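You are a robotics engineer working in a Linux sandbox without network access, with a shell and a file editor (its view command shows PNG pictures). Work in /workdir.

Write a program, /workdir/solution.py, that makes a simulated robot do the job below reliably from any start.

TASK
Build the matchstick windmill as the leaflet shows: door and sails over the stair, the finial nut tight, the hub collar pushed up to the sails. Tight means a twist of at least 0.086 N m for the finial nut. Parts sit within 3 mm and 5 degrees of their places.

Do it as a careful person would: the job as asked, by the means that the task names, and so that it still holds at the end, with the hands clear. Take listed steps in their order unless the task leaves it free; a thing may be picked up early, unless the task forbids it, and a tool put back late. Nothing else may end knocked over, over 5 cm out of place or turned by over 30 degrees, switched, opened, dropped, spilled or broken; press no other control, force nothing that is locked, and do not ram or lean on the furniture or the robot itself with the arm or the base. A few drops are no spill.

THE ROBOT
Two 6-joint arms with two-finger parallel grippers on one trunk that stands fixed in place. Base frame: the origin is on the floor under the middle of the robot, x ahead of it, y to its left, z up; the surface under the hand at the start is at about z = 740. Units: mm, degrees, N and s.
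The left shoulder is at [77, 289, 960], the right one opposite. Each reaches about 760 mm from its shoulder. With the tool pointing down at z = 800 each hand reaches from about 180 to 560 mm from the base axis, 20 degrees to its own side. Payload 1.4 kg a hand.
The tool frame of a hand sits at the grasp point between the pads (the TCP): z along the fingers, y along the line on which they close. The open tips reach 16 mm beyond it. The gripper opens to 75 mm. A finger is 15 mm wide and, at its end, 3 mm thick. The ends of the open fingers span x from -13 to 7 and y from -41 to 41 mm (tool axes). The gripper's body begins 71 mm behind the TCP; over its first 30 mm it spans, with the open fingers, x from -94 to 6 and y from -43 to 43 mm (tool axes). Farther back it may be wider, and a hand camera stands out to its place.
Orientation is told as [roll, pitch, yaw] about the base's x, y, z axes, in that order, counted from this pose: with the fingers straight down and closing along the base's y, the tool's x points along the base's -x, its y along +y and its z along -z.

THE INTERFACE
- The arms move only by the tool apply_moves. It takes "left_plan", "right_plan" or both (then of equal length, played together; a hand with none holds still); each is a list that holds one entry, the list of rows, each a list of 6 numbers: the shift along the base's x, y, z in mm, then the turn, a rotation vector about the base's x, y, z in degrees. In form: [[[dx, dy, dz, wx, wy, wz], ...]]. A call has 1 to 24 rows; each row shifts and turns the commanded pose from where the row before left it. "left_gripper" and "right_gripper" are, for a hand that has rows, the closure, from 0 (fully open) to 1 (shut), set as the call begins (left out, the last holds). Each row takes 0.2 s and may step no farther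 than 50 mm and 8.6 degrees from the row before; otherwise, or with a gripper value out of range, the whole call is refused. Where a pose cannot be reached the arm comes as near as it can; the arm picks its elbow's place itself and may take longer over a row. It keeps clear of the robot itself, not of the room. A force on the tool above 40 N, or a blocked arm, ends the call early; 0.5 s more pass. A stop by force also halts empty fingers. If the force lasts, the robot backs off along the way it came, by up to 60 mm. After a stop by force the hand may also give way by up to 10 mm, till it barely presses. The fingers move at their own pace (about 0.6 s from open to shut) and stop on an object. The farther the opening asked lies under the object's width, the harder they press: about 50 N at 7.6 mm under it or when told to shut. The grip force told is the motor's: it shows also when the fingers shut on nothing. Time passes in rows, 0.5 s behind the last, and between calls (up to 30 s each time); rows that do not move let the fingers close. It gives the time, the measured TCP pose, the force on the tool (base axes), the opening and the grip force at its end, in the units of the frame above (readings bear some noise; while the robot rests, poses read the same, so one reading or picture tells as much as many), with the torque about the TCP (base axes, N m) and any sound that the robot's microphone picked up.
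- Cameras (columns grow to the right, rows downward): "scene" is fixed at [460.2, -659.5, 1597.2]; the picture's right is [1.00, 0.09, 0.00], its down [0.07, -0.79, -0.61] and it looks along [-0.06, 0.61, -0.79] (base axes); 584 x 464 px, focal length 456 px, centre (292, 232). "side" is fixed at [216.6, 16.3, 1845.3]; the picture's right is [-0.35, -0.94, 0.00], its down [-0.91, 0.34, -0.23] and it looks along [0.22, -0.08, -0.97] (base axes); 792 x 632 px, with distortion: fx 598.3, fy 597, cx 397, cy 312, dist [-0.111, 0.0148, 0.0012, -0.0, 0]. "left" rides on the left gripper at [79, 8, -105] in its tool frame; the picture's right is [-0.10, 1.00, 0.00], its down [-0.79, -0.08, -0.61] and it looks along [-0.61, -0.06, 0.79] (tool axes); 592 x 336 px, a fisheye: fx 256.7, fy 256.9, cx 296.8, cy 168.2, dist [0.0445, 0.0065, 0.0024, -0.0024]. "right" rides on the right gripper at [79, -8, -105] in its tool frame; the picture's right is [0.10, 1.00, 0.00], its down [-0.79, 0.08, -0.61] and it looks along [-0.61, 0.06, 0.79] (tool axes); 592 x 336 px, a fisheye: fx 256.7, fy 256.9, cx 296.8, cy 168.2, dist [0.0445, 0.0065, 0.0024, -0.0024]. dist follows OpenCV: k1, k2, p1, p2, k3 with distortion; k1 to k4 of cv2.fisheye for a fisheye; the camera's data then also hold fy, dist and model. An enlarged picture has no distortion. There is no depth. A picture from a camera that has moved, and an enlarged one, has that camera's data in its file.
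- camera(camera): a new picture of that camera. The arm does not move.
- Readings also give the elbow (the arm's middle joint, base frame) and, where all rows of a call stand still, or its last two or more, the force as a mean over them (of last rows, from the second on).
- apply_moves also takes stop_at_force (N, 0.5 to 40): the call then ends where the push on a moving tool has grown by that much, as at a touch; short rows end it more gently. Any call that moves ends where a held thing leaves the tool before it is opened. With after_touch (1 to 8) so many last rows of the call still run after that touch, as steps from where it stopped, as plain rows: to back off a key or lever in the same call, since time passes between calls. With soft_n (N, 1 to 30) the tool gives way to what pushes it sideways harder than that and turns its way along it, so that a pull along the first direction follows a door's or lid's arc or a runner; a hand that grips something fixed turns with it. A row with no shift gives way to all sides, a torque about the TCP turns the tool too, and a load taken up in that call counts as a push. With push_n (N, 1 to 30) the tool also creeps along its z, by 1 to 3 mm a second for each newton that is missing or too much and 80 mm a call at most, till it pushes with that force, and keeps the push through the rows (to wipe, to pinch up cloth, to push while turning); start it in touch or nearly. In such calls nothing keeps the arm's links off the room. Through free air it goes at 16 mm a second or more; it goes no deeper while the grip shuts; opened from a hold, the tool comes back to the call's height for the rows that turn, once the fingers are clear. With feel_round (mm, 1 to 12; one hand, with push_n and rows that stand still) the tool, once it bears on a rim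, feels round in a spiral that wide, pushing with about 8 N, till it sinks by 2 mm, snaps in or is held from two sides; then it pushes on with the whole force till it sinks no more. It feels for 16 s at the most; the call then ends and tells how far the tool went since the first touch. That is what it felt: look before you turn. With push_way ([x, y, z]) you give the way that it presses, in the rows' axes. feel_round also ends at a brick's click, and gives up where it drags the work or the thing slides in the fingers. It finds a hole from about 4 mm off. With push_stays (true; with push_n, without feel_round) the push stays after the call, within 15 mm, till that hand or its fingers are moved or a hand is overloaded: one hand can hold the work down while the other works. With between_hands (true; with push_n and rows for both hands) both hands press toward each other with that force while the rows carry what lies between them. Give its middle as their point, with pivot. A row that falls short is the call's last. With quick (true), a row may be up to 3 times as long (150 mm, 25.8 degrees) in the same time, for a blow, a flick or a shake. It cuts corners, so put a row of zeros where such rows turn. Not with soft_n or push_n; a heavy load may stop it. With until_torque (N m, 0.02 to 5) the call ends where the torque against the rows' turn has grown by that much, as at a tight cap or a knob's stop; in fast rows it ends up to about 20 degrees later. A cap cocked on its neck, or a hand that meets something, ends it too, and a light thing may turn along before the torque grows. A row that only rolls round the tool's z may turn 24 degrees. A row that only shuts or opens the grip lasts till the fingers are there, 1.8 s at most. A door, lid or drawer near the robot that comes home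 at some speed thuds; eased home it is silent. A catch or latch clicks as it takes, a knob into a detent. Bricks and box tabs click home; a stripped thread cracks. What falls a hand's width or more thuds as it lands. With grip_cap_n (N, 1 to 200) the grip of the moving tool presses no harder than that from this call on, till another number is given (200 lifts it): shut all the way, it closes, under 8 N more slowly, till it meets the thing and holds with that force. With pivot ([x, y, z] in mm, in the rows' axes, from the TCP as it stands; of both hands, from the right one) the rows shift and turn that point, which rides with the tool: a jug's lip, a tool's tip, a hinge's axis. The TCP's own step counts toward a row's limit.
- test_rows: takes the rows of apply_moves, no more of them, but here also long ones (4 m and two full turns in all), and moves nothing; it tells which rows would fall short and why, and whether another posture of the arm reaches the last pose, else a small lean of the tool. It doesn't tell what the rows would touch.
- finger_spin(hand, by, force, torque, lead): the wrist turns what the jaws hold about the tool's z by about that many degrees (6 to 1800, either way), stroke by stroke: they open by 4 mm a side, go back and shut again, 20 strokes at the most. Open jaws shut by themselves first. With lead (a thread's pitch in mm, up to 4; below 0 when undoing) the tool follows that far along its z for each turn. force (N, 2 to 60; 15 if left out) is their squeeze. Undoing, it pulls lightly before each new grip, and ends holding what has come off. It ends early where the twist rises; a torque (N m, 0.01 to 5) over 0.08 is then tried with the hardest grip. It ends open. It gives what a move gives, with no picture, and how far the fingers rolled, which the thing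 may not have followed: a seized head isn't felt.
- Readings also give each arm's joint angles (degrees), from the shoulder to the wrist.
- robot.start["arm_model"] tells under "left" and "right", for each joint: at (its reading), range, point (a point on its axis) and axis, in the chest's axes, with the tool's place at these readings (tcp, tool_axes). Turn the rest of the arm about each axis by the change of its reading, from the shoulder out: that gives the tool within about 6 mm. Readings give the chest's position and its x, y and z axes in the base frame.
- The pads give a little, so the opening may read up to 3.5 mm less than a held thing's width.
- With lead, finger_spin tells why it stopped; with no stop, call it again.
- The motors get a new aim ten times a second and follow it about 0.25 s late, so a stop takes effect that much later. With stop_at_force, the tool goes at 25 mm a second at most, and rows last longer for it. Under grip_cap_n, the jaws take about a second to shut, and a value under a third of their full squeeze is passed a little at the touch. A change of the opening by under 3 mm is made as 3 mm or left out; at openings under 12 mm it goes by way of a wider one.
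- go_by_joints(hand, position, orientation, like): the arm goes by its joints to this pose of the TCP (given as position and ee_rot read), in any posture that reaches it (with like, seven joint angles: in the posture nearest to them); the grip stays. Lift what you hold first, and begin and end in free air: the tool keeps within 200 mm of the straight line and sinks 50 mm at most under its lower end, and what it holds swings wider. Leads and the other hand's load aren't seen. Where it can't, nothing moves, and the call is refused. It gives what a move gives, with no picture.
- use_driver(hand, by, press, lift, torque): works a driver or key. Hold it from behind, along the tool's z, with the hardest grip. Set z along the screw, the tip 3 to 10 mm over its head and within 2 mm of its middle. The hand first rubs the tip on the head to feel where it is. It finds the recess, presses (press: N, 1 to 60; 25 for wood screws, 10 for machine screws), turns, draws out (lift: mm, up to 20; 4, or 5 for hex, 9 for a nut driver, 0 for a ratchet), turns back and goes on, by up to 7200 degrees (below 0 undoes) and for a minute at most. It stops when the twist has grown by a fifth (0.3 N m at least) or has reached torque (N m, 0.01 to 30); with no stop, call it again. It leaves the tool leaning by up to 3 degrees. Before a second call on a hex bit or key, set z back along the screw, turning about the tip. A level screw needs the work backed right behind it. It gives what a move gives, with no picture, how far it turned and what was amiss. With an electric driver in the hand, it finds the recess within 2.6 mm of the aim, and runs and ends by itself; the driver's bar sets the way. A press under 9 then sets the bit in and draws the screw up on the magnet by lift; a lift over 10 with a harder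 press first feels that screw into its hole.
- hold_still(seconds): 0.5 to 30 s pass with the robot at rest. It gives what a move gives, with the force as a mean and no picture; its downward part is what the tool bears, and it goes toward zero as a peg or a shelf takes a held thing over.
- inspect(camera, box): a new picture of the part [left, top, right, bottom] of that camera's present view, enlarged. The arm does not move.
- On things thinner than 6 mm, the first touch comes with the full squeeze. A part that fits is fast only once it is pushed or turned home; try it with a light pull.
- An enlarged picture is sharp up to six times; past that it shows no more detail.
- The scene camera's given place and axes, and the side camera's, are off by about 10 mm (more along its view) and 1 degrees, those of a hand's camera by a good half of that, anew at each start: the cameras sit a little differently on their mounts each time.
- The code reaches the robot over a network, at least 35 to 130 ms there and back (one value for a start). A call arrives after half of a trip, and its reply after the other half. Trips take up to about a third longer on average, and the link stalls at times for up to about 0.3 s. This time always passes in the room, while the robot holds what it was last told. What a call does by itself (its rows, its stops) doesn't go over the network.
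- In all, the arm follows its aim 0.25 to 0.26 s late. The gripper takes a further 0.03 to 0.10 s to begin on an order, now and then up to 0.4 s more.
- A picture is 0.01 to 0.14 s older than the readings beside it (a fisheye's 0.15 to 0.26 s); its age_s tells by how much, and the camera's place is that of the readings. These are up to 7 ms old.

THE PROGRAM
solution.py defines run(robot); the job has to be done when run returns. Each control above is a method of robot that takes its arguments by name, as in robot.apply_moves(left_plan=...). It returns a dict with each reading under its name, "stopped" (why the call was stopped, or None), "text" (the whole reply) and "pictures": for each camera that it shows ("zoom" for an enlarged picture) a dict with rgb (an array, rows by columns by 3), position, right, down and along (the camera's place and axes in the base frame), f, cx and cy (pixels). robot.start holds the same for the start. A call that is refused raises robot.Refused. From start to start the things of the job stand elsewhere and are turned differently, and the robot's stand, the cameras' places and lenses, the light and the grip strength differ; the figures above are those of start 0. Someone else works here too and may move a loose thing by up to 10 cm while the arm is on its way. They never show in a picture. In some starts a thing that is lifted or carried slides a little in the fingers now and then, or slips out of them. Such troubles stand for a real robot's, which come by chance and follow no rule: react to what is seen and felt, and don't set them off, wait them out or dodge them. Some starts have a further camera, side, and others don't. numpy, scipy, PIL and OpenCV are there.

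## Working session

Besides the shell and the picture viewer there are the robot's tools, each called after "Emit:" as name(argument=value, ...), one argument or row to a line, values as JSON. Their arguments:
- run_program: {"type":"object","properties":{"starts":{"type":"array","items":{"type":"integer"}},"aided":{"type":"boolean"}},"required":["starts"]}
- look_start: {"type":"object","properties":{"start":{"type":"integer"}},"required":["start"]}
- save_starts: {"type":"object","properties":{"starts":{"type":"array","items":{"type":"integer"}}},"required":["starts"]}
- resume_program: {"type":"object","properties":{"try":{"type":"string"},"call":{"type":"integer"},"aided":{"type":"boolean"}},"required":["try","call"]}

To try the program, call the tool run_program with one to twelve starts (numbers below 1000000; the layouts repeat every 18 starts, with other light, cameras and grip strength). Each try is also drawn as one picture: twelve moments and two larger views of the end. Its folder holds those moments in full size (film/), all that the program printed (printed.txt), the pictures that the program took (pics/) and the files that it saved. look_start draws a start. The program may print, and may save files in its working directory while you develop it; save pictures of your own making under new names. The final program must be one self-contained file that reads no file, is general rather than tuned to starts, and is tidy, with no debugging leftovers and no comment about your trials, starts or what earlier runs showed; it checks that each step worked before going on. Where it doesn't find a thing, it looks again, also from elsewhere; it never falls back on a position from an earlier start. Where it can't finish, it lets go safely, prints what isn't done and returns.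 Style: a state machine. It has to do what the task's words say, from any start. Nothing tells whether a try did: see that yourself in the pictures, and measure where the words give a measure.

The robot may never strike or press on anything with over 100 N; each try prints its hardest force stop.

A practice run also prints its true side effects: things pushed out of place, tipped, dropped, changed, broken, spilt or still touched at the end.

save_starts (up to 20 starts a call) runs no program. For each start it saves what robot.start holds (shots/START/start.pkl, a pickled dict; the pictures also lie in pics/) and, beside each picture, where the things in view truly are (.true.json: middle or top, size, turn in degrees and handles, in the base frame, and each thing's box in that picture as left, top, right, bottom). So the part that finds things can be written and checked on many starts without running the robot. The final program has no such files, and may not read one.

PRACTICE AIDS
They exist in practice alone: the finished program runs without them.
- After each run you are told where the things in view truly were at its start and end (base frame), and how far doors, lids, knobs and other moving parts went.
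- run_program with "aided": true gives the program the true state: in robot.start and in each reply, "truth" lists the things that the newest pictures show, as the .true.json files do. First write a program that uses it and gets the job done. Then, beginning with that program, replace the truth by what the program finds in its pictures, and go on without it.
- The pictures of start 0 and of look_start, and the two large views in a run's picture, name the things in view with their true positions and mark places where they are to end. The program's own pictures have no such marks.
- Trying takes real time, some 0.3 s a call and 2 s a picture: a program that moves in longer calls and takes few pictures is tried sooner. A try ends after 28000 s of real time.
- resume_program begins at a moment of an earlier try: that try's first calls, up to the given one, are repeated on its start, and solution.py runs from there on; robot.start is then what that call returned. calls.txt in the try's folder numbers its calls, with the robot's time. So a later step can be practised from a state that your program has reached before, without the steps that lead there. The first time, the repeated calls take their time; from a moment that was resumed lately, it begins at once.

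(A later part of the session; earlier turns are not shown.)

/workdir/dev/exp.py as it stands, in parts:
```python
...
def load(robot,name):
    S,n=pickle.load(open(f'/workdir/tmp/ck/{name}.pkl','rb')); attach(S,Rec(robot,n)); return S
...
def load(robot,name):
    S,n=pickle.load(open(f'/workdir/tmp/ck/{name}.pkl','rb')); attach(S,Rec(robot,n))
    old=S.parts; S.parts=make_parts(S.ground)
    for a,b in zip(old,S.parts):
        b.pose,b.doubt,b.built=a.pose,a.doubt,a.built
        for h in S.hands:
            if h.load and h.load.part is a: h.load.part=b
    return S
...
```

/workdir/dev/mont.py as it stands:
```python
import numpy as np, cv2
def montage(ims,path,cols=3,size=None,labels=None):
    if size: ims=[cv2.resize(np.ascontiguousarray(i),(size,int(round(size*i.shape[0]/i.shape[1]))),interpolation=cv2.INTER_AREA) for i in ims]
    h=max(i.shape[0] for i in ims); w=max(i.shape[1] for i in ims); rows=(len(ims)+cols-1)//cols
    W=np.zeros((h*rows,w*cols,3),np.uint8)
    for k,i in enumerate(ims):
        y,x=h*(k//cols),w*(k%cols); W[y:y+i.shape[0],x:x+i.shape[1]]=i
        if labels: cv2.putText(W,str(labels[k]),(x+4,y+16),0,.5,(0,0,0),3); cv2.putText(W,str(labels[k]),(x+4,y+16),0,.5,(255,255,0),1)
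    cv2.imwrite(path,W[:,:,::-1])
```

```bash
cd /workdir && cat src/i_parts.py src/j_plan.py
```

```text
from h_scene import *

# ----------------------------------------------------------------------------
# The parts: how each can rest, how it can be held, and where it goes
# ----------------------------------------------------------------------------


def turns_about(axis, count):
    return list(pose(turn(axis, np.arange(count) * 2 * np.pi / count)))


ANYWHERE = (-200, 200)


class Grip:
    """Two faces that lie across y, and the turns that give the part's like pairs of faces.

    The pads should cover the faces, which span xs and zs, about the point best. The finger tips
    keep a margin inside x_room and z_room, on the sides that they point toward.
    """

    def __init__(self, width, xs, zs, best, x_room=ANYWHERE, z_room=ANYWHERE, turns=(np.eye(4),),
                 margins=(4, 2.5), cost=0):
        self.width, self.spans, self.best = width, np.array([xs, zs], float), np.array(best, float)
        self.room, self.turns, self.margins, self.cost = np.array([x_room, z_room]), turns, margins, cost

    def placements(self):
        """For each way the fingers can point, the best tool poses and their costs."""
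        def lattice(spans, step):
            return np.stack(np.meshgrid(*(np.arange(low + step / 2, high, step) for low, high in spans)),
                            -1).reshape(-1, 2)

        near = np.clip(self.spans, self.best[:, None] - 16, self.best[:, None] + 16)
        face, tips = lattice(near, 1.5), lattice(self.best[:, None] + [-12, 12], 1)
        for sign, angle in itertools.product((1, -1), range(0, 360, 10)):
            rot = aligning(Y, sign * Y) @ turn(Y, angle * DEG)
            axes = rot[::2, ::2]
            across, along = np.moveaxis((face - tips[:, None]) @ axes, -1, 0)
            covered = (along < 0) & (along > -26) & (across < 6) & (across > 0.8 * along - 6.9)
            count = covered.sum(1) + 1e-6
            cost = 9 * np.exp(-count * 1.5 ** 2 / 60) + norm(covered @ face / count[:, None] - self.best) / 2.5
            corners = tips[:, None] + np.outer([-6.9, 6], axes[:, 0])
            inside = np.c_[corners.min(1) - self.room[:, 0], self.room[:, 1] - corners.max(1)]
            inside = inside[:, np.r_[-axes[:, 1], axes[:, 1]] > -0.1].min(1)
            for k in {np.where(inside >= margin, cost, np.inf).argmin() for margin in self.margins}:
                if inside[k] >= min(self.margins) and count[k] * 1.5 ** 2 > 28:
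                    tip = np.array([tips[k, 0], 0, tips[k, 1]])
                    yield pose(rot, tip - rot @ (0, 0, FINGER[0][0])), self.cost + cost[k]


class Grasp:
    """The tool's pose in a part's frame, the width it closes on, and how much less it is liked."""

    def __init__(self, tool, width, cost, openings):
        self.tool, self.width, self.cost, self.openings = tool, width, cost, openings


class Part(Body):
    """A part of the kit. It goes along way, over the last depth mm, to its seat on its parent."""

    def __init__(self, name, solids, symmetries, grips, parent, seat, depth, way=-Z):
        super().__init__(Shape(solids), None)
        self.name, self.symmetries, self.grips = name, symmetries, grips
        self.parent, self.seat, self.depth, self.way = parent, seat, depth, way
        self.doubt, self.built, self.in_holder, self.least_tilt = None, False, False, 15 * DEG
        self.rests = self.find_rests()
        self.grasps = self.find_grasps()

    def find_rests(self):
        """The unlike ways to lie on a plane at height 0, each with the tilt that it can stand."""
        hulls = [ConvexHull(corners) for corners, material in self.shape.solids if material != DARK]
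        mass = np.average([h.points.mean(0) for h in hulls], 0, [h.volume for h in hulls])
        corners, rests = np.vstack([h.points for h in hulls]), []
        for *down, offset in np.unique(ConvexHull(corners).equations.round(4), axis=0):
            rest = pose(aligning(down, -Z), (0, 0, -offset))
            rest[:2, 3] = -apply(rest, self.shape.centre)[:2]
            points, middle = apply(rest, corners), apply(rest, mass)
            foot = ConvexHull(points[points[:, 2] < 0.3, :2], qhull_options="QJ").equations
            tilt = np.arctan2(-(foot[:, :2] @ middle[:2] + foot[:, 2]).max(), middle[2])
            alike = any((s[:3, :3] @ down) @ other[2, :3] < -0.98 for s in self.symmetries for other, _ in rests)
            if tilt > 5 * DEG and not alike:
                rests.append((rest, tilt))
        return sorted(rests, key=lambda r: -r[0][2, 2] - r[1] / 10)

    def find_grasps(self):
        """All ways to put the pads on the gripping places without the hand meeting the part."""
        grasps, itself = [], [Body(self.shape, np.eye(4))]
        for grip in self.grips:
            tools, costs = (np.array(a) for a in zip(*grip.placements()))

            def fits(opening, backs, room):
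                balls = gripper_balls(opening)
                return np.min([clearance(apply(tools @ shift(0, 0, -back), balls[:, :3]), balls[:, 3], itself, 3)
                               for back in backs], 0) > room

            openings = [min(grip.width + spare, FULL_OPENING) for spare in (16, 10, 6)]
            opened = np.transpose([fits(opening, (0, 8, 16, 28), 1.0) for opening in openings])
            for k in np.flatnonzero(fits(grip.width + 2.5, (0,), 0.1) & opened.any(1)):
                wide = list(itertools.compress(openings, opened[k]))
                grasps += [Grasp(turned @ tools[k], grip.width, costs[k], wide) for turned in grip.turns]
        return grasps

    def goal(self):
        return self.parent.pose @ self.seat


def make_parts(ground):
    """The parts in the leaflet's order."""
    once, square, eighths = turns_about(Z, 1), turns_about(Z, 4), turns_about(Z, 8)[:4]

    def by_peg(z, cost):
        return Grip(16, (-8, 8), (z, z + 10), (0, z + 5), z_room=(z, 200), turns=square[:2], cost=cost)

    def by_wall(width):
        half = 0.207 * width
        return Grip(width - 2, (-half, half), (0, 30), (0, 18), (-half - 4, half + 4), (0, 200), eighths, (8,))

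    def tier(name, width, band, parent, height):
        return Part(name, tier_solids(width, band), square, [by_wall(width), by_peg(30, 3)],
                    parent, shift(0, 0, height), 11)

    def sail(name, colour, seat, depth):
        blades = [end @ pose(turn(Z, 90 * DEG)) for end in turns_about(X, 2)]
        grips = [Grip(5, (21.3, 65.9), (-11.8, 11.8), (y, 0), (18, 200), (-11.8, 11.8), blades, (4,), cost)
                 for y, cost in ((35, 0), (52, 1))]
        grips.append(Grip(23.5, (-3.5, 3.5), (-11.7, 11.7), (0, 0), (-3.5, 3.5), turns=[pose(turn(X, 90 * DEG))],
                          margins=(1.5, 0.4)))
        return Part(name, sail_solids(colour), [a @ b for a in turns_about(X, 2) for b in turns_about(Z, 2)],
                    grips, shaft, seat, depth, X)

    stair = Part("stair", stair_solids(), once, [Grip(24, (-4, 16), (0, 13), (7, 7), z_room=(0, 200), margins=(4, 2))],
                 ground, shift(-38, 0, 12), 7)
    door = Part("door tier", door_tier_solids(), once, [by_wall(60), by_peg(30, 3)], ground, shift(10, 0, 12), 11)
    wide = tier("wide tier", 55, RED, door, 30)
    by_boss = Grip(49, (-10, 10), (5, 18), (0, 12), z_room=(5, 200), turns=eighths)
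    gallery = Part("gallery", gallery_solids(), square, [by_boss, by_peg(18, 2)], wide, shift(0, 0, 30), 11)
    medium = tier("medium tier", 49, BLUE, gallery, 18)
    narrow = tier("narrow tier", 44, GREEN, medium, 30)
    by_sides = Grip(40, (-30, 45), (0, 26), (2, 15), z_room=(0, 200), margins=(6,))
    by_top = Grip(15, (-7.5, 7.5), (26, 34), (0, 30), z_room=(26, 200), turns=square[1:2], margins=(1.5,), cost=5)
    head = Part("head", head_solids(), once, [by_sides, by_top], narrow, shift(0, 0, 30), 11)
    roof = Part("roof", roof_solids(), square,
                [Grip(44, (-22, 22), (0, 9), (0, 5), z_room=(0, 200), turns=square[:2], margins=(0.4,))],
                head, shift(0, 0, 26), 31.5)
    by_rim = Grip(17.8, (-3.5, 3.5), (0, 12), (0, 6), (-8.9, 8.9), (-1, 200), turns_about(Z, 24)[:12], (3,))
    nut = Part("finial nut", nut_solids(), turns_about(Z, 24), [by_rim], head, shift(0, 0, 48), 9.5)
    by_faces = [Grip(5, (-7.5, 26.5), (18, 46), best, z_room=(13, 200), margins=(6,), cost=cost)
                for best, cost in (((4, 31), 0), ((13, 37), 2))]
    vane = Part("tail vane", vane_solids(), once, by_faces, head, shift(33.5, 0, 13), 13)
    by_block = Grip(16, (-16, 0), (-8, 8), (-8, 0), (-200, 0), (-8, 8), turns_about(X, 4)[:2])
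    shaft = Part("wind shaft", shaft_solids(), turns_about(X, 4), [by_block], head, shift(-30, 0, 15.4), 19, X)
    red = sail("red sail", RED, shift(-19.5, 0, 0), 29.5)
    blue = sail("blue sail", BLUE, pose(turn(X, 90 * DEG), (-26.5, 0, 0)), 22.5)
    by_flats = Grip(22, (-6, 6), (-4.6, 4.6), (0, 0), (-6, 6), (-11, 11), turns_about(X, 8)[:4], (3, 2))
    collar = Part("hub collar", collar_solids(), [a @ b for a in turns_about(X, 4) for b in turns_about(Z, 2)],
                  [by_flats], shaft, shift(-36, 0, 0), 15.5, X)
    nut.least_tilt = vane.least_tilt = 7 * DEG
    vane.in_holder = blue.in_holder = True
    return [stair, door, wide, gallery, medium, narrow, head, roof, nut, vane, shaft, red, blue, collar]
from i_parts import *

# ----------------------------------------------------------------------------
# Planning: with which hand and grasp a part gets to its seat, if need be by way of the mat
# ----------------------------------------------------------------------------

BACK_OFF = 42.0         # how far along the fingers a hand stands off before and after a grasp
LIFT = 34.0             # how far a part is lifted straight up
HOVER = 12.0            # how far a part waits before it meets its parent
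REGRASP_COST = 14.0


class Move:
    """One carry: the hand, the grasp, its opening at both ends, and the part's pose there."""

    def __init__(self, hand, grasp, openings, source, target, final):
        self.hand, self.grasp, self.source, self.target, self.final = hand, grasp, source, target, final
        self.pick_opening, self.leave_opening = openings


class Place:
    """A pose at which a part may be taken or left, the way out of it, and how much less it is liked."""

    def __init__(self, at, out=LIFT * Z, cost=0.0, care=1.0, askew=False):
        self.pose, self.out, self.cost, self.care, self.askew = at, out, cost, care, askew


class Planner:
    """Weighs every grasp of a part, by either hand, at the places where it may be taken or left."""

    def __init__(self, scene, part, held=None):
        self.scene, self.part = scene, part
        self.grasps = part.grasps + ([held] if held else [])
        self.tools = np.array([grasp.tool for grasp in self.grasps])
        self.costs = np.array([grasp.cost for grasp in self.grasps], float)
        self.checked = {}

    def reach_costs(self, place):
        """By hand and grasp, the cost of the arm's posture at the part, on the way out, and backed off."""
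        tools = place.pose @ self.tools
        usable = np.flatnonzero(tools[:, 2, 2] < 0.45)
        tools, costs = tools[usable], np.full((2, len(tools)), np.inf)
        ends = np.stack([tools, shift(place.out) @ tools, tools @ shift(0, 0, -BACK_OFF)])
        joints = np.stack([hand.model.joints(ends, rounds=0) for hand in self.scene.hands], -3)
        least, stretch = slack(joints).min(0), np.maximum(90 - joints[0, ..., 2] / DEG, 0)
        flatness = np.maximum(np.arccos(np.clip(-tools[:, 2, 2], -1, 1)) / DEG - 45, 0)
        cost = (np.maximum(20 - least, 0) / 7) ** 2 + (flatness / 25) ** 2 + place.care * (stretch / 20) ** 2
        costs[:, usable] = np.where(least > 5, cost + place.cost, np.inf)
        return costs

    def room(self, hand, grasp, place):
        """The cost of what stands round a grasp, and the opening to come or go with."""
        tool, best = place.pose @ grasp.tool, (np.inf, None)
        ways = np.array([tool @ shift(0, 0, -back) for back in (0, 12, 26, BACK_OFF)]
                        + [shift(place.out * share) @ tool for share in (0.5, 1)])
        for opening in grasp.openings:
            least = self.scene.room(hand, ways, opening, without=[self.part], enough=8, brush=5).min()
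            if place.askew:
                balls = gripper_balls(opening)
                least = min(least, clearance(apply(ways[:4], balls[:, :3]), balls[:, 3], [self.part], 8).min())
            cost = (8 - least) ** 2 / 10 + (16 - min(opening - grasp.width, 16)) / 4
            if least > 1.2 and cost < best[0]:
                best = cost, opening
            if least > 4 or least < -6:
                break
        return best

    def sources(self):
        """The part's pose, and those into which the closing fingers would turn it."""
        part = self.part
        places = [Place(part.pose)]
        if part.pose[2, 3] < MAT_HEIGHT + 30 and not part.in_holder:
            places += [Place(about(part.centre, turn(Z, angle * DEG)) @ part.pose, cost=abs(angle) / 2.5, askew=True)
                       for angle in (-20, -10, 10, 20)]
        return places

    def goals(self):
        part = self.part
        return [Place(part.goal() @ s, -(part.depth + HOVER) * part.way, care=3) for s in part.symmetries]

    def spots(self):
        """Places where the part could be left on the mat for another grasp, by the way it rests."""
        part, board = self.part, self.scene.board.pose
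        half = BOARD_SIZE / 2 - min(part.shape.radius, 45) - 8
        points = np.array([(x, y, 0) for x in np.linspace(-half[0], half[0], 7)
                           for y in np.linspace(-half[1], half[1], 25)])
        points = apply(board, points)
        others = self.scene.standing([part, self.scene.board])
        column = points[:, None] + np.outer([5, 25, 50], Z)
        room = np.minimum(clearance(column, np.zeros(3), others, 130) - part.shape.radius, 45)
        chosen = []
        for k in np.argsort((points[:, 0] - points[:, 0].min()) / 12 - room):
            if room[k] > 8 and all(norm(points[k] - other) > 75 for other in chosen):
                chosen.append(points[k])
        return [[Place(pose(turn(Z, yaw * DEG), point) @ rest, cost=(max(20 - tilt / DEG, 0) / 6) ** 2)
                 for point in chosen[:12] for yaw in range(0, 360, 30)]
                for rest, tilt in part.rests if tilt > part.least_tilt]

    def floor_costs(self, at):
        """By grasp, the cost of meeting the mat on which the part lies."""
        lowest = [(apply(at @ g.tool, balls[:, :3])[:, 2] - balls[:, 3]).min() - MAT_HEIGHT
                  for g in self.grasps for balls in [gripper_balls(g.openings[-1])]]
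        return np.where(np.array(lowest) > -1, 0, np.inf)

    def plan(self, holder=None, shunned=()):
        """The first move of the cheapest way to the seat; shunned are (hand, grasp) that failed."""
        hands = self.scene.hands
        sources, goals = [Place(None)] if holder else self.sources(), self.goals()
        places = sources + goals
        table = np.array([np.full((2, len(self.tools)), np.inf) if place.pose is None else self.reach_costs(place)
                          for place in places])
        if holder:
            table[0, hands.index(holder), -1] = 0
            self.checked[0, hands.index(holder), len(self.tools) - 1] = None
        for hand, grasp in shunned:
            alike = norm(gaps(self.tools, grasp.tool[None]) * [1, 1, 1, 40, 40, 40]) < 12
            table[:len(sources), hands.index(hand), alike] += 5

        def check(k, h, g):
            """Adds the cost of the room round a grasp, once; tells whether that was new."""
            if (k, h, g) in self.checked:
                return False
            cost, self.checked[k, h, g] = self.room(hands[h], self.grasps[g], places[k])
            table[k, h, g] += cost
            return cost > 0

        for regrasps in (0, 3):
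            while True:
                self.cost, self.legs = self.cheapest(table, len(sources), len(sources + goals), regrasps)
                if not any([check(k, h, g) for ends, h, g in self.legs for k in ends]):
                    break
            if regrasps or self.cost < REGRASP_COST + 6:
                break
            for spots in filter(None, self.spots()):
                floor = self.floor_costs(spots[0].pose)
                table = np.concatenate([table, [self.reach_costs(spot) + floor for spot in spots]])
                places += spots
        if not self.legs:
            raise Trouble(f"no hand can take the {self.part.name} to its place")
        (first, last), h, g = self.legs[0]
        return Move(hands[h], self.grasps[g], (self.checked[first, h, g], self.checked[last, h, g]),
                    places[first].pose, places[last].pose, places[last] in goals)

    def cheapest(self, table, goals, spots, regrasps):
        """The least cost from a source to a goal, and the carries: their two places, hand and grasp.

        The table's rows are sources, from goals on goals, and from spots on spots.
        """
        flat = table.reshape(len(table), -1)
        live = np.flatnonzero(np.isfinite(flat[goals:]).any(0))
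        flat, own = flat[:, live], np.tile(self.costs, table.shape[1])[live]
        onward = np.full(len(table), np.inf)
        onward[goals:spots], stages = 0, []
        for _ in range(regrasps + 1 if len(live) else 0):
            ends = (flat + onward[:, None]).argmin(0)
            totals = flat + (flat[ends, np.arange(len(ends))] + onward[ends] + own)
            stages.append((ends, totals.argmin(1)))
            onward[spots:] = totals[spots:].min(1) + REGRASP_COST
        if not stages or not np.isfinite(totals[:goals].min()):
            return np.inf, []
        legs, place = [], totals[:goals].min(1).argmin()
        for ends, choices in stages[::-1]:
            choice = choices[place]
            legs.append(((place, ends[choice]), *divmod(live[choice], len(self.costs))))
            place = ends[choice]
            if place < spots:
                break
        return totals[:goals].min(), legs
```

```bash
cd /workdir && cat dev/exp.py dev/truth.py dev/plans.sh dev/t16.py; cat solution.py
```

```text
import sys,os,pickle,time,re; sys.path[:0]=['/workdir/src','/workdir/dev']
from j_plan import *
import truth as TR
np.set_printoptions(precision=2, suppress=True, linewidth=170)
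def fmt(g): return '[%.1f %.1f %.1f | %.1f %.1f %.1f]'%(*g[:3],*(g[3:]/DEG))
def heading(hand,p): d=p-shoulder(hand.side); return np.arctan2(d[1],d[0])
KNOWN=re.compile(r'^(t:|left_|right_|chest |(left|right) joints allow)')
class Rec:
    def __init__(s,robot,n=0): s.robot=robot; s.n=n; s.start=robot.start; s.Refused=robot.Refused; s.quiet=False
    def __getattr__(s,name):
        f=getattr(s.robot,name)
        def call(**k):
            r=f(**k); s.n+=1; s.last=r
            x=[l for l in r['text'].split('\n') if l.strip() and not KNOWN.match(l)]
            if name not in('inspect','camera') and (x or r['stopped']) and not s.quiet: print('  <%d %s> %s'%(s.n,name,' '.join(x)[:200]))
            return r
        return call
def attach(S,robot):
    S.robot=robot
    for h in S.hands: h.robot=robot
def save(S,name):
    r=S.robot; attach(S,None); run=os.path.basename(os.getcwd())
    pickle.dump((S,r.n),open(f'/workdir/tmp/ck/{run}_{name}.pkl','wb')); attach(S,r); print('CK',run,name,r.n)
def load(robot,name):
    S,n=pickle.load(open(f'/workdir/tmp/ck/{name}.pkl','rb')); attach(S,Rec(robot,n)); return S
def start_no(): return int(re.search(r'start(\d+)',os.getcwd()).group(1))
def seed(S,i):
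    T=TR.things(i); B=TR.board_of(T); Q=TR.poses(T,B,S.parts); off=S.board.pose@inv(shift(*B,752))
    for p in S.parts: p.pose=off@Q[p.name] if p.name in Q else None
    S.off=off
def overlay(view,bodies,others,name,size=700):
    im=np.clip(view.rgb,0,255).astype(np.uint8).copy(); e=Edges(view,bodies,list(others)+view.screens)
    for u in view.project(e.points): cv2.circle(im,tuple((u*8).round().astype(int)),6,(0,255,255),-1,cv2.LINE_AA,3)
    cv2.imwrite(name+'.png',im[:,:,::-1])
def setup(robot,hands=(0,1)):
    S=Scene(Rec(robot)); first=True
    for hand in [S.hands[k] for k in hands]:
        P=S.ground.pose[:3,3]+12*Z
        S.travel(hand,S.aimed(hand,P,360,tool_axes(heading(hand,P),15*DEG),18))
        f=S.measure_mount(hand); print(hand.name,'mount',fmt(gap(np.eye(4),f.pose)),round(f.share,2),f.count)
        v=hand.picture(P,330 if first else 170); g=S.ground_in(v)
        if first: S.set_board(shift(g[0]-15,g[1],752)); v=hand.picture(g,130); g=S.ground_in(v); first=False
        P=S.ground.pose[:3,3]+12*Z
        hand.model.x[:2]+=(P-g)[:2]; v.pose=shift(P-g)@v.pose; v.screens[0].pose=hand.tool
        print(S.place_camera(hand,v,14),round(v.fit.share,2),v.fit.count)
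        for dh,lean,roll,d in ((0,20,0,330),(0,40,0,330),(30,35,0,330),(-30,35,0,330),(0,30,50,330),(0,30,-50,330)):
            T=S.aimed(hand,P,d,tool_axes(heading(hand,P)+dh*DEG,lean*DEG,roll*DEG))
            if slack(hand.model.joints(T))<3 or S.room(hand,T[None],enough=60)[0]<59 or T[2,3]<900: print('skip'); continue
            S.travel(hand,T); t0=hand.tool; v=S.picture(hand,P,120); S.place_camera(hand,v,6)
        print(' ',fmt(gap(t0,hand.tool)),round(v.fit.share,2),v.fit.count,'miss',fmt(gap(T,t0)))
        S.park(hand)
    S.parts=make_parts(S.ground)
    return S
def see(S,h,p,name,doubt,reach):
    v=S.look(h,p.centre,p.shape.radius+22); oth=S.standing([p])
    f=fit_shape(p.shape,p.pose,doubt,[v],oth,reach); print(name,fmt(gap(p.pose,f.pose)),round(f.share,2),f.count,'cam',round(v.fit.share,2),v.fit.count); p.pose=f.pose
    overlay(v,[p],oth,name)
def inhand(S,h,name,reach=3,doubt=spread(2,3)):
    p=h.load.part; at=h.tool@h.load.pose; v=S.look(h,apply(at,p.shape.centre),p.shape.radius+25); T=v.pose@inv(v.mount); at=T@h.load.pose
    f=fit_shape(p.shape,at,doubt,[v],S.standing(),reach); new=inv(T)@f.pose
    print(name,'slip',fmt(gap(at,f.pose)),round(f.share,2),f.count,'cam',round(v.fit.share,2),v.fit.count,'open',h.opening); h.load.pose=new
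    overlay(v,[Body(p.shape,f.pose)],S.standing(),name); return f.pose
def pick(S,p,cap=25,m=None):
    m=m or Planner(S,p).plan(); h=m.hand; g=m.grasp; T=m.target@g.tool
    print('==',p.name,h.name,g.width,m.pick_opening,m.final,'lean',round(np.arccos(-T[2,2])/DEG),h.model.joints(p.pose@g.tool)/DEG,h.model.joints(T)/DEG)
    S.park(S.other(h)); skew=inv(p.pose)@m.source; S.travel(h,m.source@g.tool@shift(0,0,-BACK_OFF)); h.grip(m.pick_opening)
    level=max(r[2,:3]@(s[:3,:3].T@p.pose[2,:3]) for r,_ in p.rests for s in p.symmetries)>.999
    d=spread([3,3,.3],[.3,.3,5]) if level else spread(3,5)
    see(S,h,p,p.name[:4]+'_pre',d,5); p.pose=p.pose@skew; h.glide(p.pose@g.tool); print('miss',fmt(gap(p.pose@g.tool,h.tool)))
    h.grip(0,grip_cap_n=cap); h.run([h.command]*3)
    h.load=Load(p,inv(h.tool)@p.pose); h.glide(shift(0,0,LIFT)@h.tool); inhand(S,h,p.name[:4]+'_lifted'); return m
def peck(S,h,goal,tries=5,mouth=(0,0,0),hover=4):
    p=h.load.part
    def off(): return gap(goal,h.tool@h.load.pose)
    for k in range(tries):
        h.glide(shift(-p.way*(p.depth+hover))@goal@inv(h.load.pose),3); inhand(S,h,p.name[:4]+'_hover',1.5,spread(.7,1))
        j,rate,rest=h.line_up(apply(h.load.pose,mouth),apply(goal,mouth)-p.way*(p.depth-.3),p.way)
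        c=rest.copy(); c[j]=h.q[j]+rate*(-off()[:3]@p.way-p.depth+4)+np.sign(rate)*FRICTION[j]*1.3; a=off()
        h.run(list(np.linspace(rest,c,5))+[c]); print(' peck',fmt(a),fmt(off()),h.force)
        if -off()[:3]@p.way<p.depth-2: return True
    return False
def press(h,F,point,n=3):
    c=h.q+jacobian(h.side,h.q,apply(h.reading,point)).T@np.r_[F,0,0,0]/STIFFNESS
    h.run(list(np.linspace(h.command,c,n+1)[1:])+[c,c])
def both(S,h,name,reach=2.5,doubt=spread(1,2),quiet=False):
    p=h.load.part; par=p.parent; at=h.tool@h.load.pose; P=(apply(at,p.shape.centre)+p.goal()[:3,3])/2; R=max(p.shape.radius+25,55)
    V=[S.look(k,P,R) for k in (h,S.other(h))]; at=V[0].pose@inv(V[0].mount)@h.load.pose; oth=S.standing([par])
    for v in V[1:]: v.screens[1]=h.gripper()
    f,g=fit_together([Body(p.shape,at),par],[doubt,spread([1,1,.4],[1,1,2]) if par is not S.ground else spread([.5,.5,.1],[.1,.1,.5])],V,oth,reach)
    if not quiet: print(name,'slip',fmt(gap(at,f.pose)),round(f.share,2),'parent',fmt(gap(par.pose,g.pose)),round(g.share,2),'cam',['%.2f %d'%(v.fit.share,v.fit.count) for v in V])
    h.load.pose=inv(h.tool)@f.pose; par.pose=g.pose
    for k,v in enumerate(V): overlay(v,[Body(p.shape,f.pose),par],oth,name+str(k))
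def peck(S,h,sym,tries=6,mouth=(0,0,0),hover=4):
    p=h.load.part
    def off(): return gap(p.goal()@sym,h.tool@h.load.pose)
    for k in range(tries):
        h.glide(shift(-p.way*(p.depth+hover))@p.goal()@sym@inv(h.load.pose),3); both(S,h,p.name[:4]+'_hover'); goal=p.goal()@sym; n=S.robot.n
        j,rate,rest=h.line_up(apply(h.load.pose,mouth),apply(goal,mouth)-p.way*(p.depth-.3),p.way)
        c=rest.copy(); c[j]=h.q[j]+rate*(-off()[:3]@p.way-p.depth+4)+np.sign(rate)*FRICTION[j]*1.3; a=off()
        h.run(list(np.linspace(rest,c,5))+[c]); print(' peck J%d n%d'%(j+1,S.robot.n-n-1),fmt(a),fmt(off()),h.force)
        if -off()[:3]@p.way<p.depth-2: return True
    return False
def release(S,h,m,goal):
    p=h.load.part; h.grip(m.leave_opening); p.pose=goal; h.load=None; h.glide(h.tool@shift(0,0,-BACK_OFF))
    V=[S.look(k,p.centre,p.shape.radius+30) for k in S.hands]; par=p.parent
    f,g=fit_together([p,par],[spread(2,3),spread(.7,1)],V,S.standing([p,par]),3); p.pose,par.pose=f.pose,g.pose
    print('final',fmt(gap(goal,p.pose)),'rel',fmt(gap(p.goal()@inv(m.target)@m.target,p.pose))[:22],round(f.share,2),round(g.share,2))
    for k,v in enumerate(V): overlay(v,[p,par],S.standing([p,par]),p.name[:4]+'_left%d'%k)
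def load(robot,name):
    S,n=pickle.load(open(f'/workdir/tmp/ck/{name}.pkl','rb')); attach(S,Rec(robot,n))
    old=S.parts; S.parts=make_parts(S.ground)
    for a,b in zip(old,S.parts):
        b.pose,b.doubt,b.built=a.pose,a.doubt,a.built
        for h in S.hands:
            if h.load and h.load.part is a: h.load.part=b
    return S
def nearest_sym(p,at):
    return max(p.symmetries,key=lambda s:np.trace((p.goal()@s)[:3,:3].T@at[:3,:3]))
def release(S,h,opening,goal):
    p=h.load.part; sym=nearest_sym(p,goal); h.grip(opening); p.pose=goal@inv(sym); h.load=None; h.glide(h.tool@shift(0,0,-BACK_OFF)); check(S,p)
def check(S,p,name=None,reach=3):
    V=[S.look(k,p.centre,p.shape.radius+30) for k in S.hands]; par=p.parent; sym=nearest_sym(p,p.pose); a=par.pose
    f,g=fit_together([p,par],[spread(2,3),spread(.7,1)],V,S.standing([p,par]),reach); p.pose,par.pose=f.pose,g.pose
    print('final rel',fmt(gap(p.goal()@sym,p.pose)),'parent moved',fmt(gap(a,par.pose)),round(f.share,2),round(g.share,2))
    for k,v in enumerate(V): overlay(v,[p,par],S.standing([p,par]),(name or p.name[:4])+'_left%d'%k)
def put(S,h,opening,sym=None):
    p=h.load.part; sym=nearest_sym(p,h.tool@h.load.pose)
    if not peck(S,h,sym): raise Trouble('peck')
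    h.glide(shift(2*p.way)@p.goal()@sym@inv(h.load.pose),3); print('down',fmt(gap(p.goal()@sym,h.tool@h.load.pose)),h.force)
    release(S,h,opening,p.goal()@sym)
def fetch(S,p):
    m=pick(S,p); h=m.hand
    S.travel(h,shift(-p.way*(p.depth+HOVER))@m.target@inv(h.load.pose)); S.watch(S.other(h),p.goal()[:3,3]+15*Z); return m

def unsym(S):
    for p in S.parts:
        if p.pose is not None and norm(gap(p.goal(),p.pose)[:3])<4: p.pose=p.pose@inv(nearest_sym(p,p.pose))
def guarded(f):
    def run(robot):
        try: f(robot)
        except Exception:
            import traceback,gc; print(''.join(traceback.format_exc().splitlines(True)[-7:]))
            for S in [o for o in gc.get_objects() if isinstance(o,Scene)][:1]: save(S,'crash')
    return run
def hpeck(S,h,mouth,tries=5,hover=3,into=4):
    p=h.load.part; sym=nearest_sym(p,h.tool@h.load.pose); par=p.parent; nm=p.name[:4]
    def off(): g=gap(p.goal()@sym@shift(apply(inv(sym),mouth)),h.tool@h.load.pose@shift(apply(inv(sym),mouth))); return g
    for k in range(tries):
        h.glide(shift(-p.way*(p.depth+hover))@p.goal()@sym@inv(h.load.pose),3); both(S,h,nm+'_hover',quiet=True); n=S.robot.n; rest0=par.pose
        j,rate,rest=h.line_up(apply(h.load.pose@inv(sym),mouth),apply(p.goal(),mouth)-p.way*(p.depth-.3),p.way)
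        c=rest.copy(); c[j]=h.q[j]+rate*(-off()[:3]@p.way-p.depth+into)+np.sign(rate)*FRICTION[j]*1.3; a=off(); d=jacobian(h.side,h.q,h.tool[:3,3])[:3,j]*rate
        h.run(list(np.linspace(rest,c,5))+[c]); b=off(); lp=h.load.pose; both(S,h,nm+'_pecked',4,quiet=True)
        print(' peck J%d'%(j+1),d,'n%d'%(S.robot.n-n-3),fmt(a),fmt(b),'seen',fmt(off()),'parent',fmt(gap(rest0,par.pose)),'slip',fmt(gap(h.tool@lp,h.tool@h.load.pose)))
        if -off()[:3]@p.way<p.depth-1.8: par.pose=rest0; return True
        par.pose=rest0
    return False
def hpush(S,h,left,step=3):
    p=h.load.part; sym=nearest_sym(p,h.tool@h.load.pose); par=p.parent; rest0=par.pose; goal=p.goal()@sym
    h.glide(shift(-p.way*left)@goal@inv(h.load.pose),step); b=gap(goal,h.tool@h.load.pose); lp=h.load.pose; both(S,h,p.name[:4]+'_in',5,quiet=True)
    print(' push',left,fmt(b),'seen',fmt(gap(p.goal()@sym,h.tool@h.load.pose)),'parent',fmt(gap(rest0,par.pose)),'slip',fmt(gap(h.tool@lp,h.tool@h.load.pose)),h.force); par.pose=rest0
def nut_upright(h,p,up,yaw=0):
    at=h.tool@h.load.pose; return pose(turn(Z,yaw*DEG)@aligning(at[:3,2],p.parent.pose[:3,2])@at[:3,:3],p.goal()[:3,3]+up*Z)
def nut_state(S,h,tag):
    p=h.load.part; head=p.parent
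    a=h.tool@h.load.pose; rest0=head.pose; both(S,h,'nut'+tag,4,quiet=True); b=h.tool@h.load.pose; g=p.goal()
    print(tag,a[:3,3]-(rest0@p.seat)[:3,3],'seen',b[:3,3]-g[:3,3],'tilt',b[:2,2]/DEG,'head',fmt(gap(rest0,head.pose)),h.force); head.pose=rest0
def nut_tool(c,heading,lean):
    R=tool_axes(heading,lean); fwd=np.stack([np.cos(heading),np.sin(heading),0*heading],-1)
    return pose(R,c+2*fwd+(3+6*np.sin(lean))*Z-16*R[...,2])
def stroke_range(h,c,lean):
    H=np.radians(np.arange(-170,171,5.)); q=h.model.joints(nut_tool(c,H,lean+0*H[0]),rounds=0); ok=(slack(q)>8)&(q[:,2]>60*DEG)
    runs=[r for r in np.split(np.arange(len(H)),np.flatnonzero(np.diff(ok))+1) if ok[r[0]]]
    if not runs: return None
    r=max(runs,key=len); return H[r[0]],H[r[-1]]
# poses of the parts from the practice truth (yaw + tilt only; tilted ones need a fit)
import json,glob,sys; sys.path[:0]=['/workdir/src','/workdir/dev']
from j_plan import *
NAMES={'door stair':'stair','mill gallery':'gallery','mill head':'head','mill roof':'roof'}
def things(i):
    out={}
    for f in glob.glob(f'/workdir/shots/{i%18}/pics/*.true.json'):
        for t in json.load(open(f))['things']: out[t['name'],tuple(t['centre'])]=t
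    return list(out.values())
def board_of(T):
    t=[t for t in T if t['name']=='hub collar']
    if t: return np.array(t[0]['centre'][:2])+[100,370]
    t=[t for t in T if t['name']=='wind shaft']; return np.round(np.array(t[0]['centre'][:2])+[73,140])
def poses(T,B,parts):
    P={p.name:p for p in parts}; out={}
    for t in T:
        n=NAMES.get(t['name'],t['name']); c=np.array(t['centre'])
        if n=='sail arm': n='blue sail' if c[2]>800 else 'red sail'
        if n not in P: continue
        R=turn(Z,(t['yaw']+90)*DEG)
        if n in('wind shaft','hub collar'): R=np.eye(3)
        elif n=='blue sail': R=turn(X,90*DEG)
        elif n=='finial nut' and t['tilt']>45: R=turn(Z,t['yaw']*DEG)@turn(Y,90*DEG)
        elif t['tilt']>60: R=R@(turn(Y,90*DEG) if n=='red sail' else turn(X,90*DEG))
        elif t['tilt']>3:
            d=c[:2]-B; k=np.argmax(abs(d)-BOARD_SIZE/2); o=np.eye(3)[k]*np.sign(d[k]); R=turn(np.cross(Z,o),t['tilt']*DEG)@R
        out[n]=pose(R,c-R@P[n].shape.centre)
    return out
export OMP_NUM_THREADS=1 OPENBLAS_NUM_THREADS=1; cd /workdir
python3 dev/t11.py 0 2 3 4 5 6 9 12 14 > tmp/o1.txt 2>&1 & python3 dev/t11.py 1 7 8 10 11 13 15 16 17 > tmp/o2.txt 2>&1; wait; tail -q -n +3 tmp/o1.txt tmp/o2.txt | sed 's/door.*narr:[LR0-9]*//' | sort -n
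from exp import *
class R: start=None; Refused=None
S=load(R(),'020_start0_narr'); L,Rh=S.hands; L.load=None; S.parts[5].pose=S.parts[5].goal(); L.q=L.model.joints(S.rest_pose(L))
p=S.parts[6]; pl=Planner(S,p); m=pl.plan(); print(pl.cost,pl.legs,m.target[:3,3]); h=m.hand
h.q=h.model.joints(shift(0,0,LIFT)@p.pose@m.grasp.tool); h.load=Load(p,inv(m.grasp.tool)); h.opening=40
g=shift(0,0,23)@m.target@m.grasp.tool
print(S.room(h,np.array([h.tool,g]),carried=shape_balls(p.shape,h.load.pose)),S.room_between_arms(h,np.array([h.tool,g])))
qs=joint_line(h.side,h.q,h.model.joints(g),30); T=h.model.true(qs); print(S.room(h,T,carried=shape_balls(p.shape,h.load.pose)))
print(S.route(h,g))
import sys; sys.path.insert(0,'/workdir/dev')
from exp import *
@guarded
def run(robot):
    S=load(robot,'031_start0_tight'); p=S.parts[8]; head=p.parent; h,o=S.hands; c=p.pose[:3,3]; lean=40*DEG
    def tr():
        S.picture(o,c,50); T={t['name']:t for t in S.robot.last['truth']}
        return 'nut-head %.0f head %.0f'%((T['finial nut']['yaw']-T['mill head']['yaw']+180)%360-180,T['mill head']['yaw'])
    print(tr())
    for cap,tq in ((12,.1),(12,.1),(12,.15),(25,.15),(25,.2),(25,.3),(50,.4),(50,.6)):
        H=np.arctan2(h.tool[1,2],h.tool[0,2]); h.follow(h.joints_along(nut_tool(c,np.linspace(H,15*DEG,10)[1:],lean)))
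        h.grip(0,grip_cap_n=cap); h.run([h.command]*2); f=h.reply['left_grasp_force']
        try: h.follow(h.joints_along(nut_tool(c,np.radians(np.arange(13,-75,-2.)),lean)),until_torque=tq); stop=0
        except Trouble as e: stop=1
        print(cap,tq,f,'stop',stop,'turned %.0f'%(15-np.arctan2(h.tool[1,2],h.tool[0,2])/DEG),h.reply['left_moment'],tr())
        if stop: h.reset()
        h.grip(36)
```

```bash
cd /workdir
cat dev/m.py dev/t11.py; ls shots/0/pics; python3 dev/m.py 2 800 shots/0/pics/000_scene.png shots/0/pics/000_side.png shots/3/pics/000_scene.png shots/3/pics/000_side.png; ls runs | tail -3; du -sh runs tmp
```

```text
# montage: python3 dev/m.py cols size files...
import sys; sys.path.insert(0,'/workdir/dev')
from mont import *
fs=sys.argv[3:]
montage([cv2.imread(f)[:,:,::-1] for f in fs],'/workdir/tmp/a.png',int(sys.argv[1]),int(sys.argv[2]),[f.split('/')[-1][:-4] for f in fs])
from truth import *
import pickle,time
class R: pass
t=time.time(); r=R(); r.start=pickle.load(open('shots/0/start.pkl','rb')); S=Scene(r); S.parts=make_parts(S.ground); print(time.time()-t)
print([(p.name,len(p.grasps),[round(t/DEG) for _,t in p.rests]) for p in S.parts])
for i in map(int,sys.argv[1:] or range(18)):
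    T=things(i); B=board_of(T); S.set_board(shift(*B,752)); Q=poses(T,B,S.parts); t=time.time(); out=[]
    for p in S.parts: p.pose=Q.get(p.name)
    for p in S.parts:
        if p.pose is None: out.append(p.name[:4]+':?')
        else:
          try:
            pl=Planner(S,p); m=pl.plan(); lean=np.arccos(-(m.target@m.grasp.tool)[2,2])/DEG
            out.append('%s:%s%.0f'%(p.name[:4],''.join('LR'[h] for _,h,_ in pl.legs),pl.cost-REGRASP_COST*(len(pl.legs)-1)))
          except Trouble as e: out.append(p.name[:4]+':FAIL')
        p.pose=p.goal()
    print(i,B,'%.0fs'%(time.time()-t),' '.join(out))
000_left.json
000_left.png
000_left.true.json
000_right.json
000_right.png
000_right.true.json
000_scene.json
000_scene.png
000_scene.true.json
000_side.json
000_side.png
000_side.true.json
030_start0
031_start0
032_start0
598M	runs
105M	tmp
```

View /workdir/tmp/a.png

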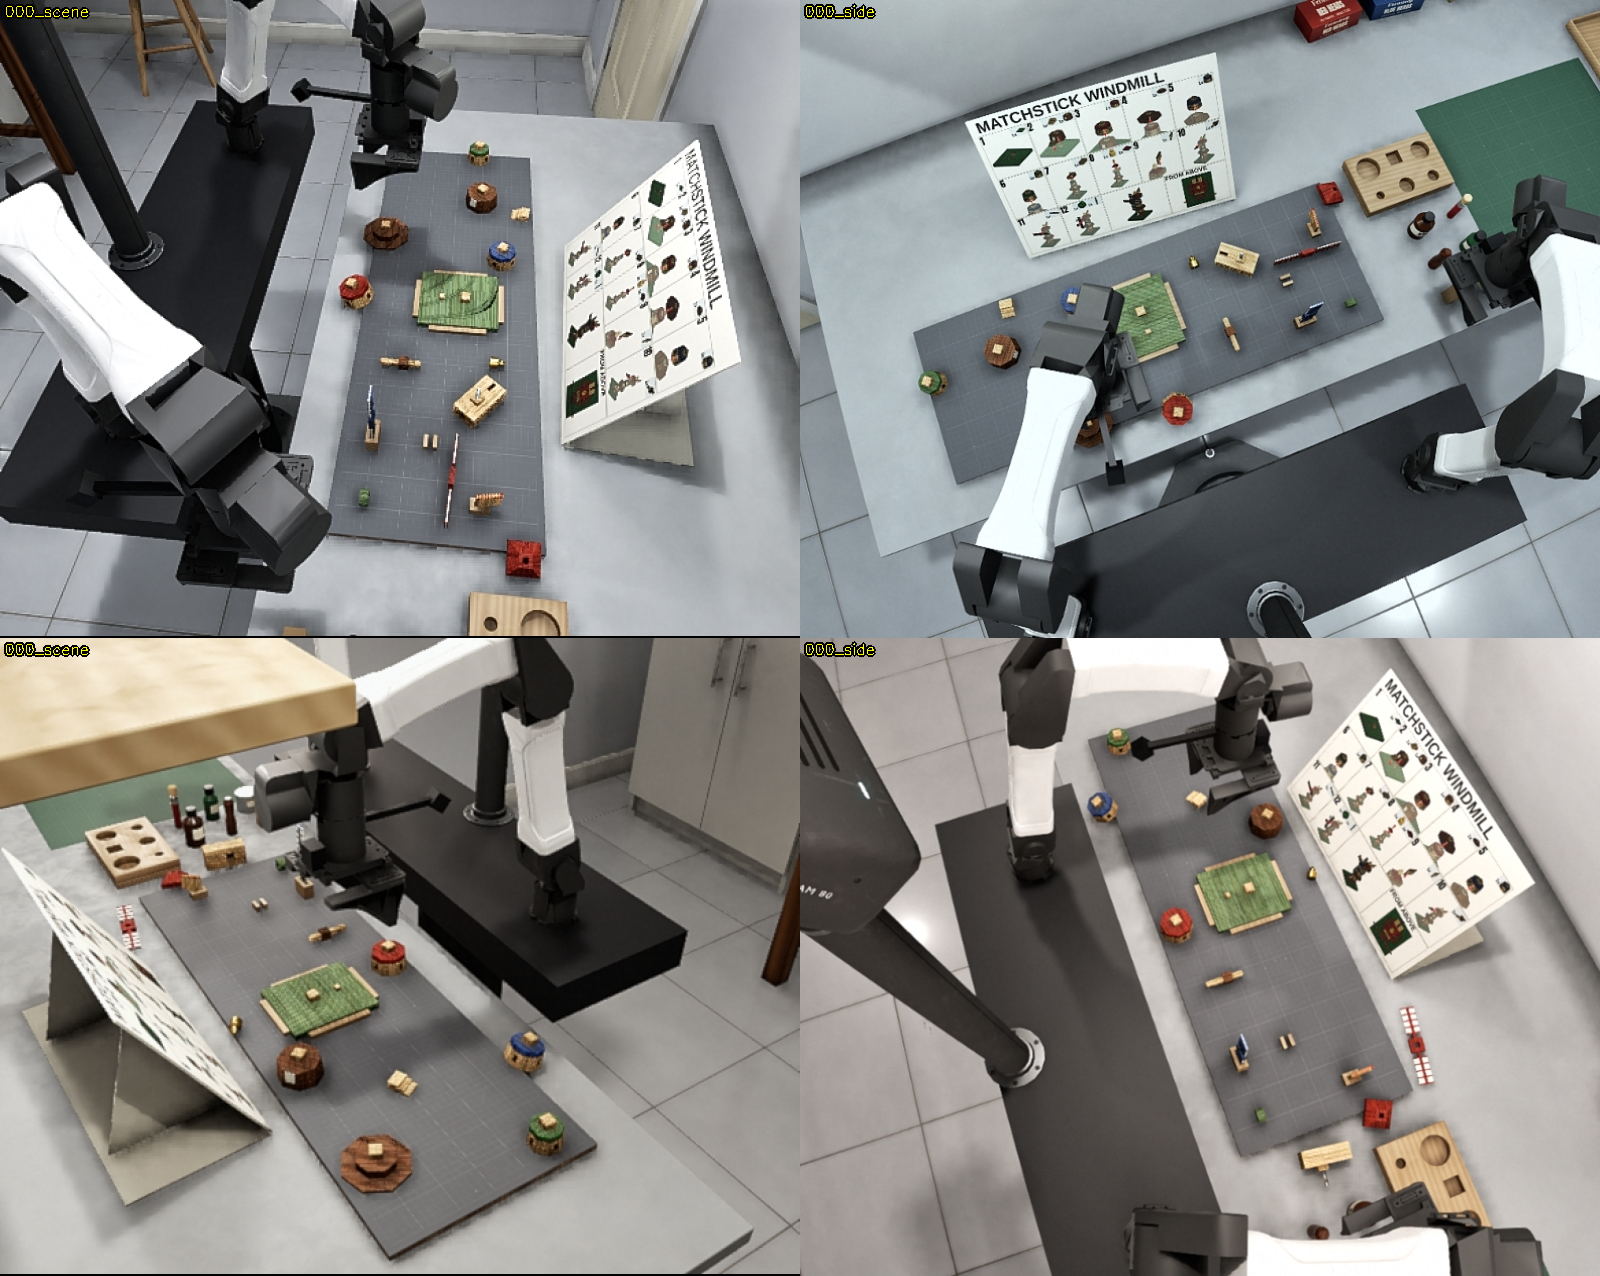

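```bash
cd /workdir && cat runs/*/printed.txt | grep -o '<[0-9]* [a-z_]*> .*' | sed 's/<[0-9]* //; s/[0-9.-]\+/N/g' | cut -c1-220 | sort | uniq -c | sort -rn | head -20; python3 -c "
import cv2,glob
for f in sorted(glob.glob('runs/026_start0/pics/*zoom*.png'))[:4]: print(f,cv2.imread(f).shape)"; ls runs/026_start0 | head -30; ls runs/026_start0/pics | head -5; df -h /workdir | tail -1
```

```text
      5 apply_moves> stopped in row N (left hand): the torque grew by the amount asked; the commanded pose is now the measured one
      2 apply_moves> the left tool went since the first touch: [N, N, N]
      2 apply_moves> stopped in row N (left hand): the held thing left the tool; the commanded pose is now the measured one
      1 apply_moves> stopped in row N (left hand): the force on the tool changed by as much as was asked; the commanded pose now lies on the row's line, as far along as the tool got | stopped in row N (left hand): the force on t
      1 apply_moves> stopped in row N (left hand): it sank and bears again, or is held from two sides; the commanded pose is now the measured one | the left tool went since the first touch: [N, N, N] stopped in row N (left hand)
      1 apply_moves> heard: thud
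      1 apply_moves> None | the left tool went since the first touch: [N, N, N]
runs/026_start0/pics/394_zoom.png (592, 592, 3)
runs/026_start0/pics/398_zoom.png (592, 592, 3)
runs/026_start0/pics/399_zoom.png (592, 592, 3)
runs/026_start0/pics/404_zoom.png (592, 592, 3)
blue_hover0.png
blue_hover1.png
blue_in0.png
blue_in1.png
blue_left0.png
blue_left1.png
blue_lifted.png
blue_pecked0.png
blue_pecked1.png
blue_pre.png
calls.txt
film
film.png
hub _hover0.png
hub _hover1.png
hub _in0.png
hub _in1.png
hub _left0.png
hub _left1.png
hub _lifted.png
hub _pecked0.png
hub _pecked1.png
hub _pre.png
pics
printed.txt
red _hover0.png
red _hover1.png
red _in0.png
red _in1.png
red _left0.png
394_zoom.json
394_zoom.png
398_zoom.json
398_zoom.png
399_zoom.json
/dev/vda        252G  2.2G   79G   3% /
```

```bash
cd /workdir && grep -rh -i -E "short|as near|reach" runs/*/printed.txt runs/*/calls.txt | cut -c1-260 | head -5; head -c 600 runs/026_start0/calls.txt; python3 - <<'E'
import pickle
s=pickle.load(open('shots/0/start.pkl','rb')); print([k for k in s]); print(s['text'][-600:])
E
```

```text
1 2.2 s apply_moves
2 2.3 s inspect
3 2.4 s inspect
4 2.5 s inspect
5 4.4 s apply_moves
6 4.5 s inspect
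7 6.5 s apply_moves
8 6.5 s inspect
9 9.1 s apply_moves
10 9.2 s inspect
11 12.6 s apply_moves
12 12.6 s inspect
13 14.8 s apply_moves
14 14.9 s inspect
15 19.5 s apply_moves
16 19.6 s inspect
17 23.6 s apply_moves
18 28.0 s apply_moves
19 28.0 s inspect
20 28.2 s inspect
21 29.8 s apply_moves
22 29.9 s inspect
23 31.9 s apply_moves
24 32.0 s inspect
25 34.4 s apply_moves
26 34.4 s inspect
27 37.8 s apply_moves
28 37.9 s inspect
29 40.3 s apply_moves
30 40.4 s inspect
31 44.9 s apply_moves
3['stopped', 'text', 't', 'left_position', 'left_ee_rot', 'left_ft_force', 'left_moment', 'left_grip_width', 'left_grasp_force', 'left_joint angles', 'left_elbow', 'right_position', 'right_ee_rot', 'right_ft_force', 'right_moment', 'right_grip_width', 'right_grasp_force', 'right_joint angles', 'right_elbow', 'chest position', 'chest axes', 'pictures', 'arm_model']
-0.3]
left_ft_force: [-0.7, 0.2, -0.4]
left_moment: [-0.02, 0.0, 0.02]
left_grip_width: 74.9
left_grasp_force: 0.1
left_joint angles: [32.1, 17.8, 0.0, 86.8, 75.6, 90.2, 31.8]
left_elbow: [145.1, 247.1, 1211.1]
right_position: [254.7, -474.6, 963.9]
right_ee_rot: [-0.3, 0.2, -0.6]
right_ft_force: [-0.4, -0.8, -0.2]
right_moment: [0.01, 0.01, 0.01]
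right_grip_width: 74.9
right_grasp_force: 0.0
right_joint angles: [-36.1, 5.3, 0.0, 102.7, 72.0, 90.3, -35.5]
right_elbow: [95.9, -326.0, 1223.0]
chest position: [0.0, 0.2, 960.1]
chest axes: [[1.0, 0.0004, 0.0], [-0.0004, 1.0, 0.0], [0.0, 0.0, 1.0]]
```

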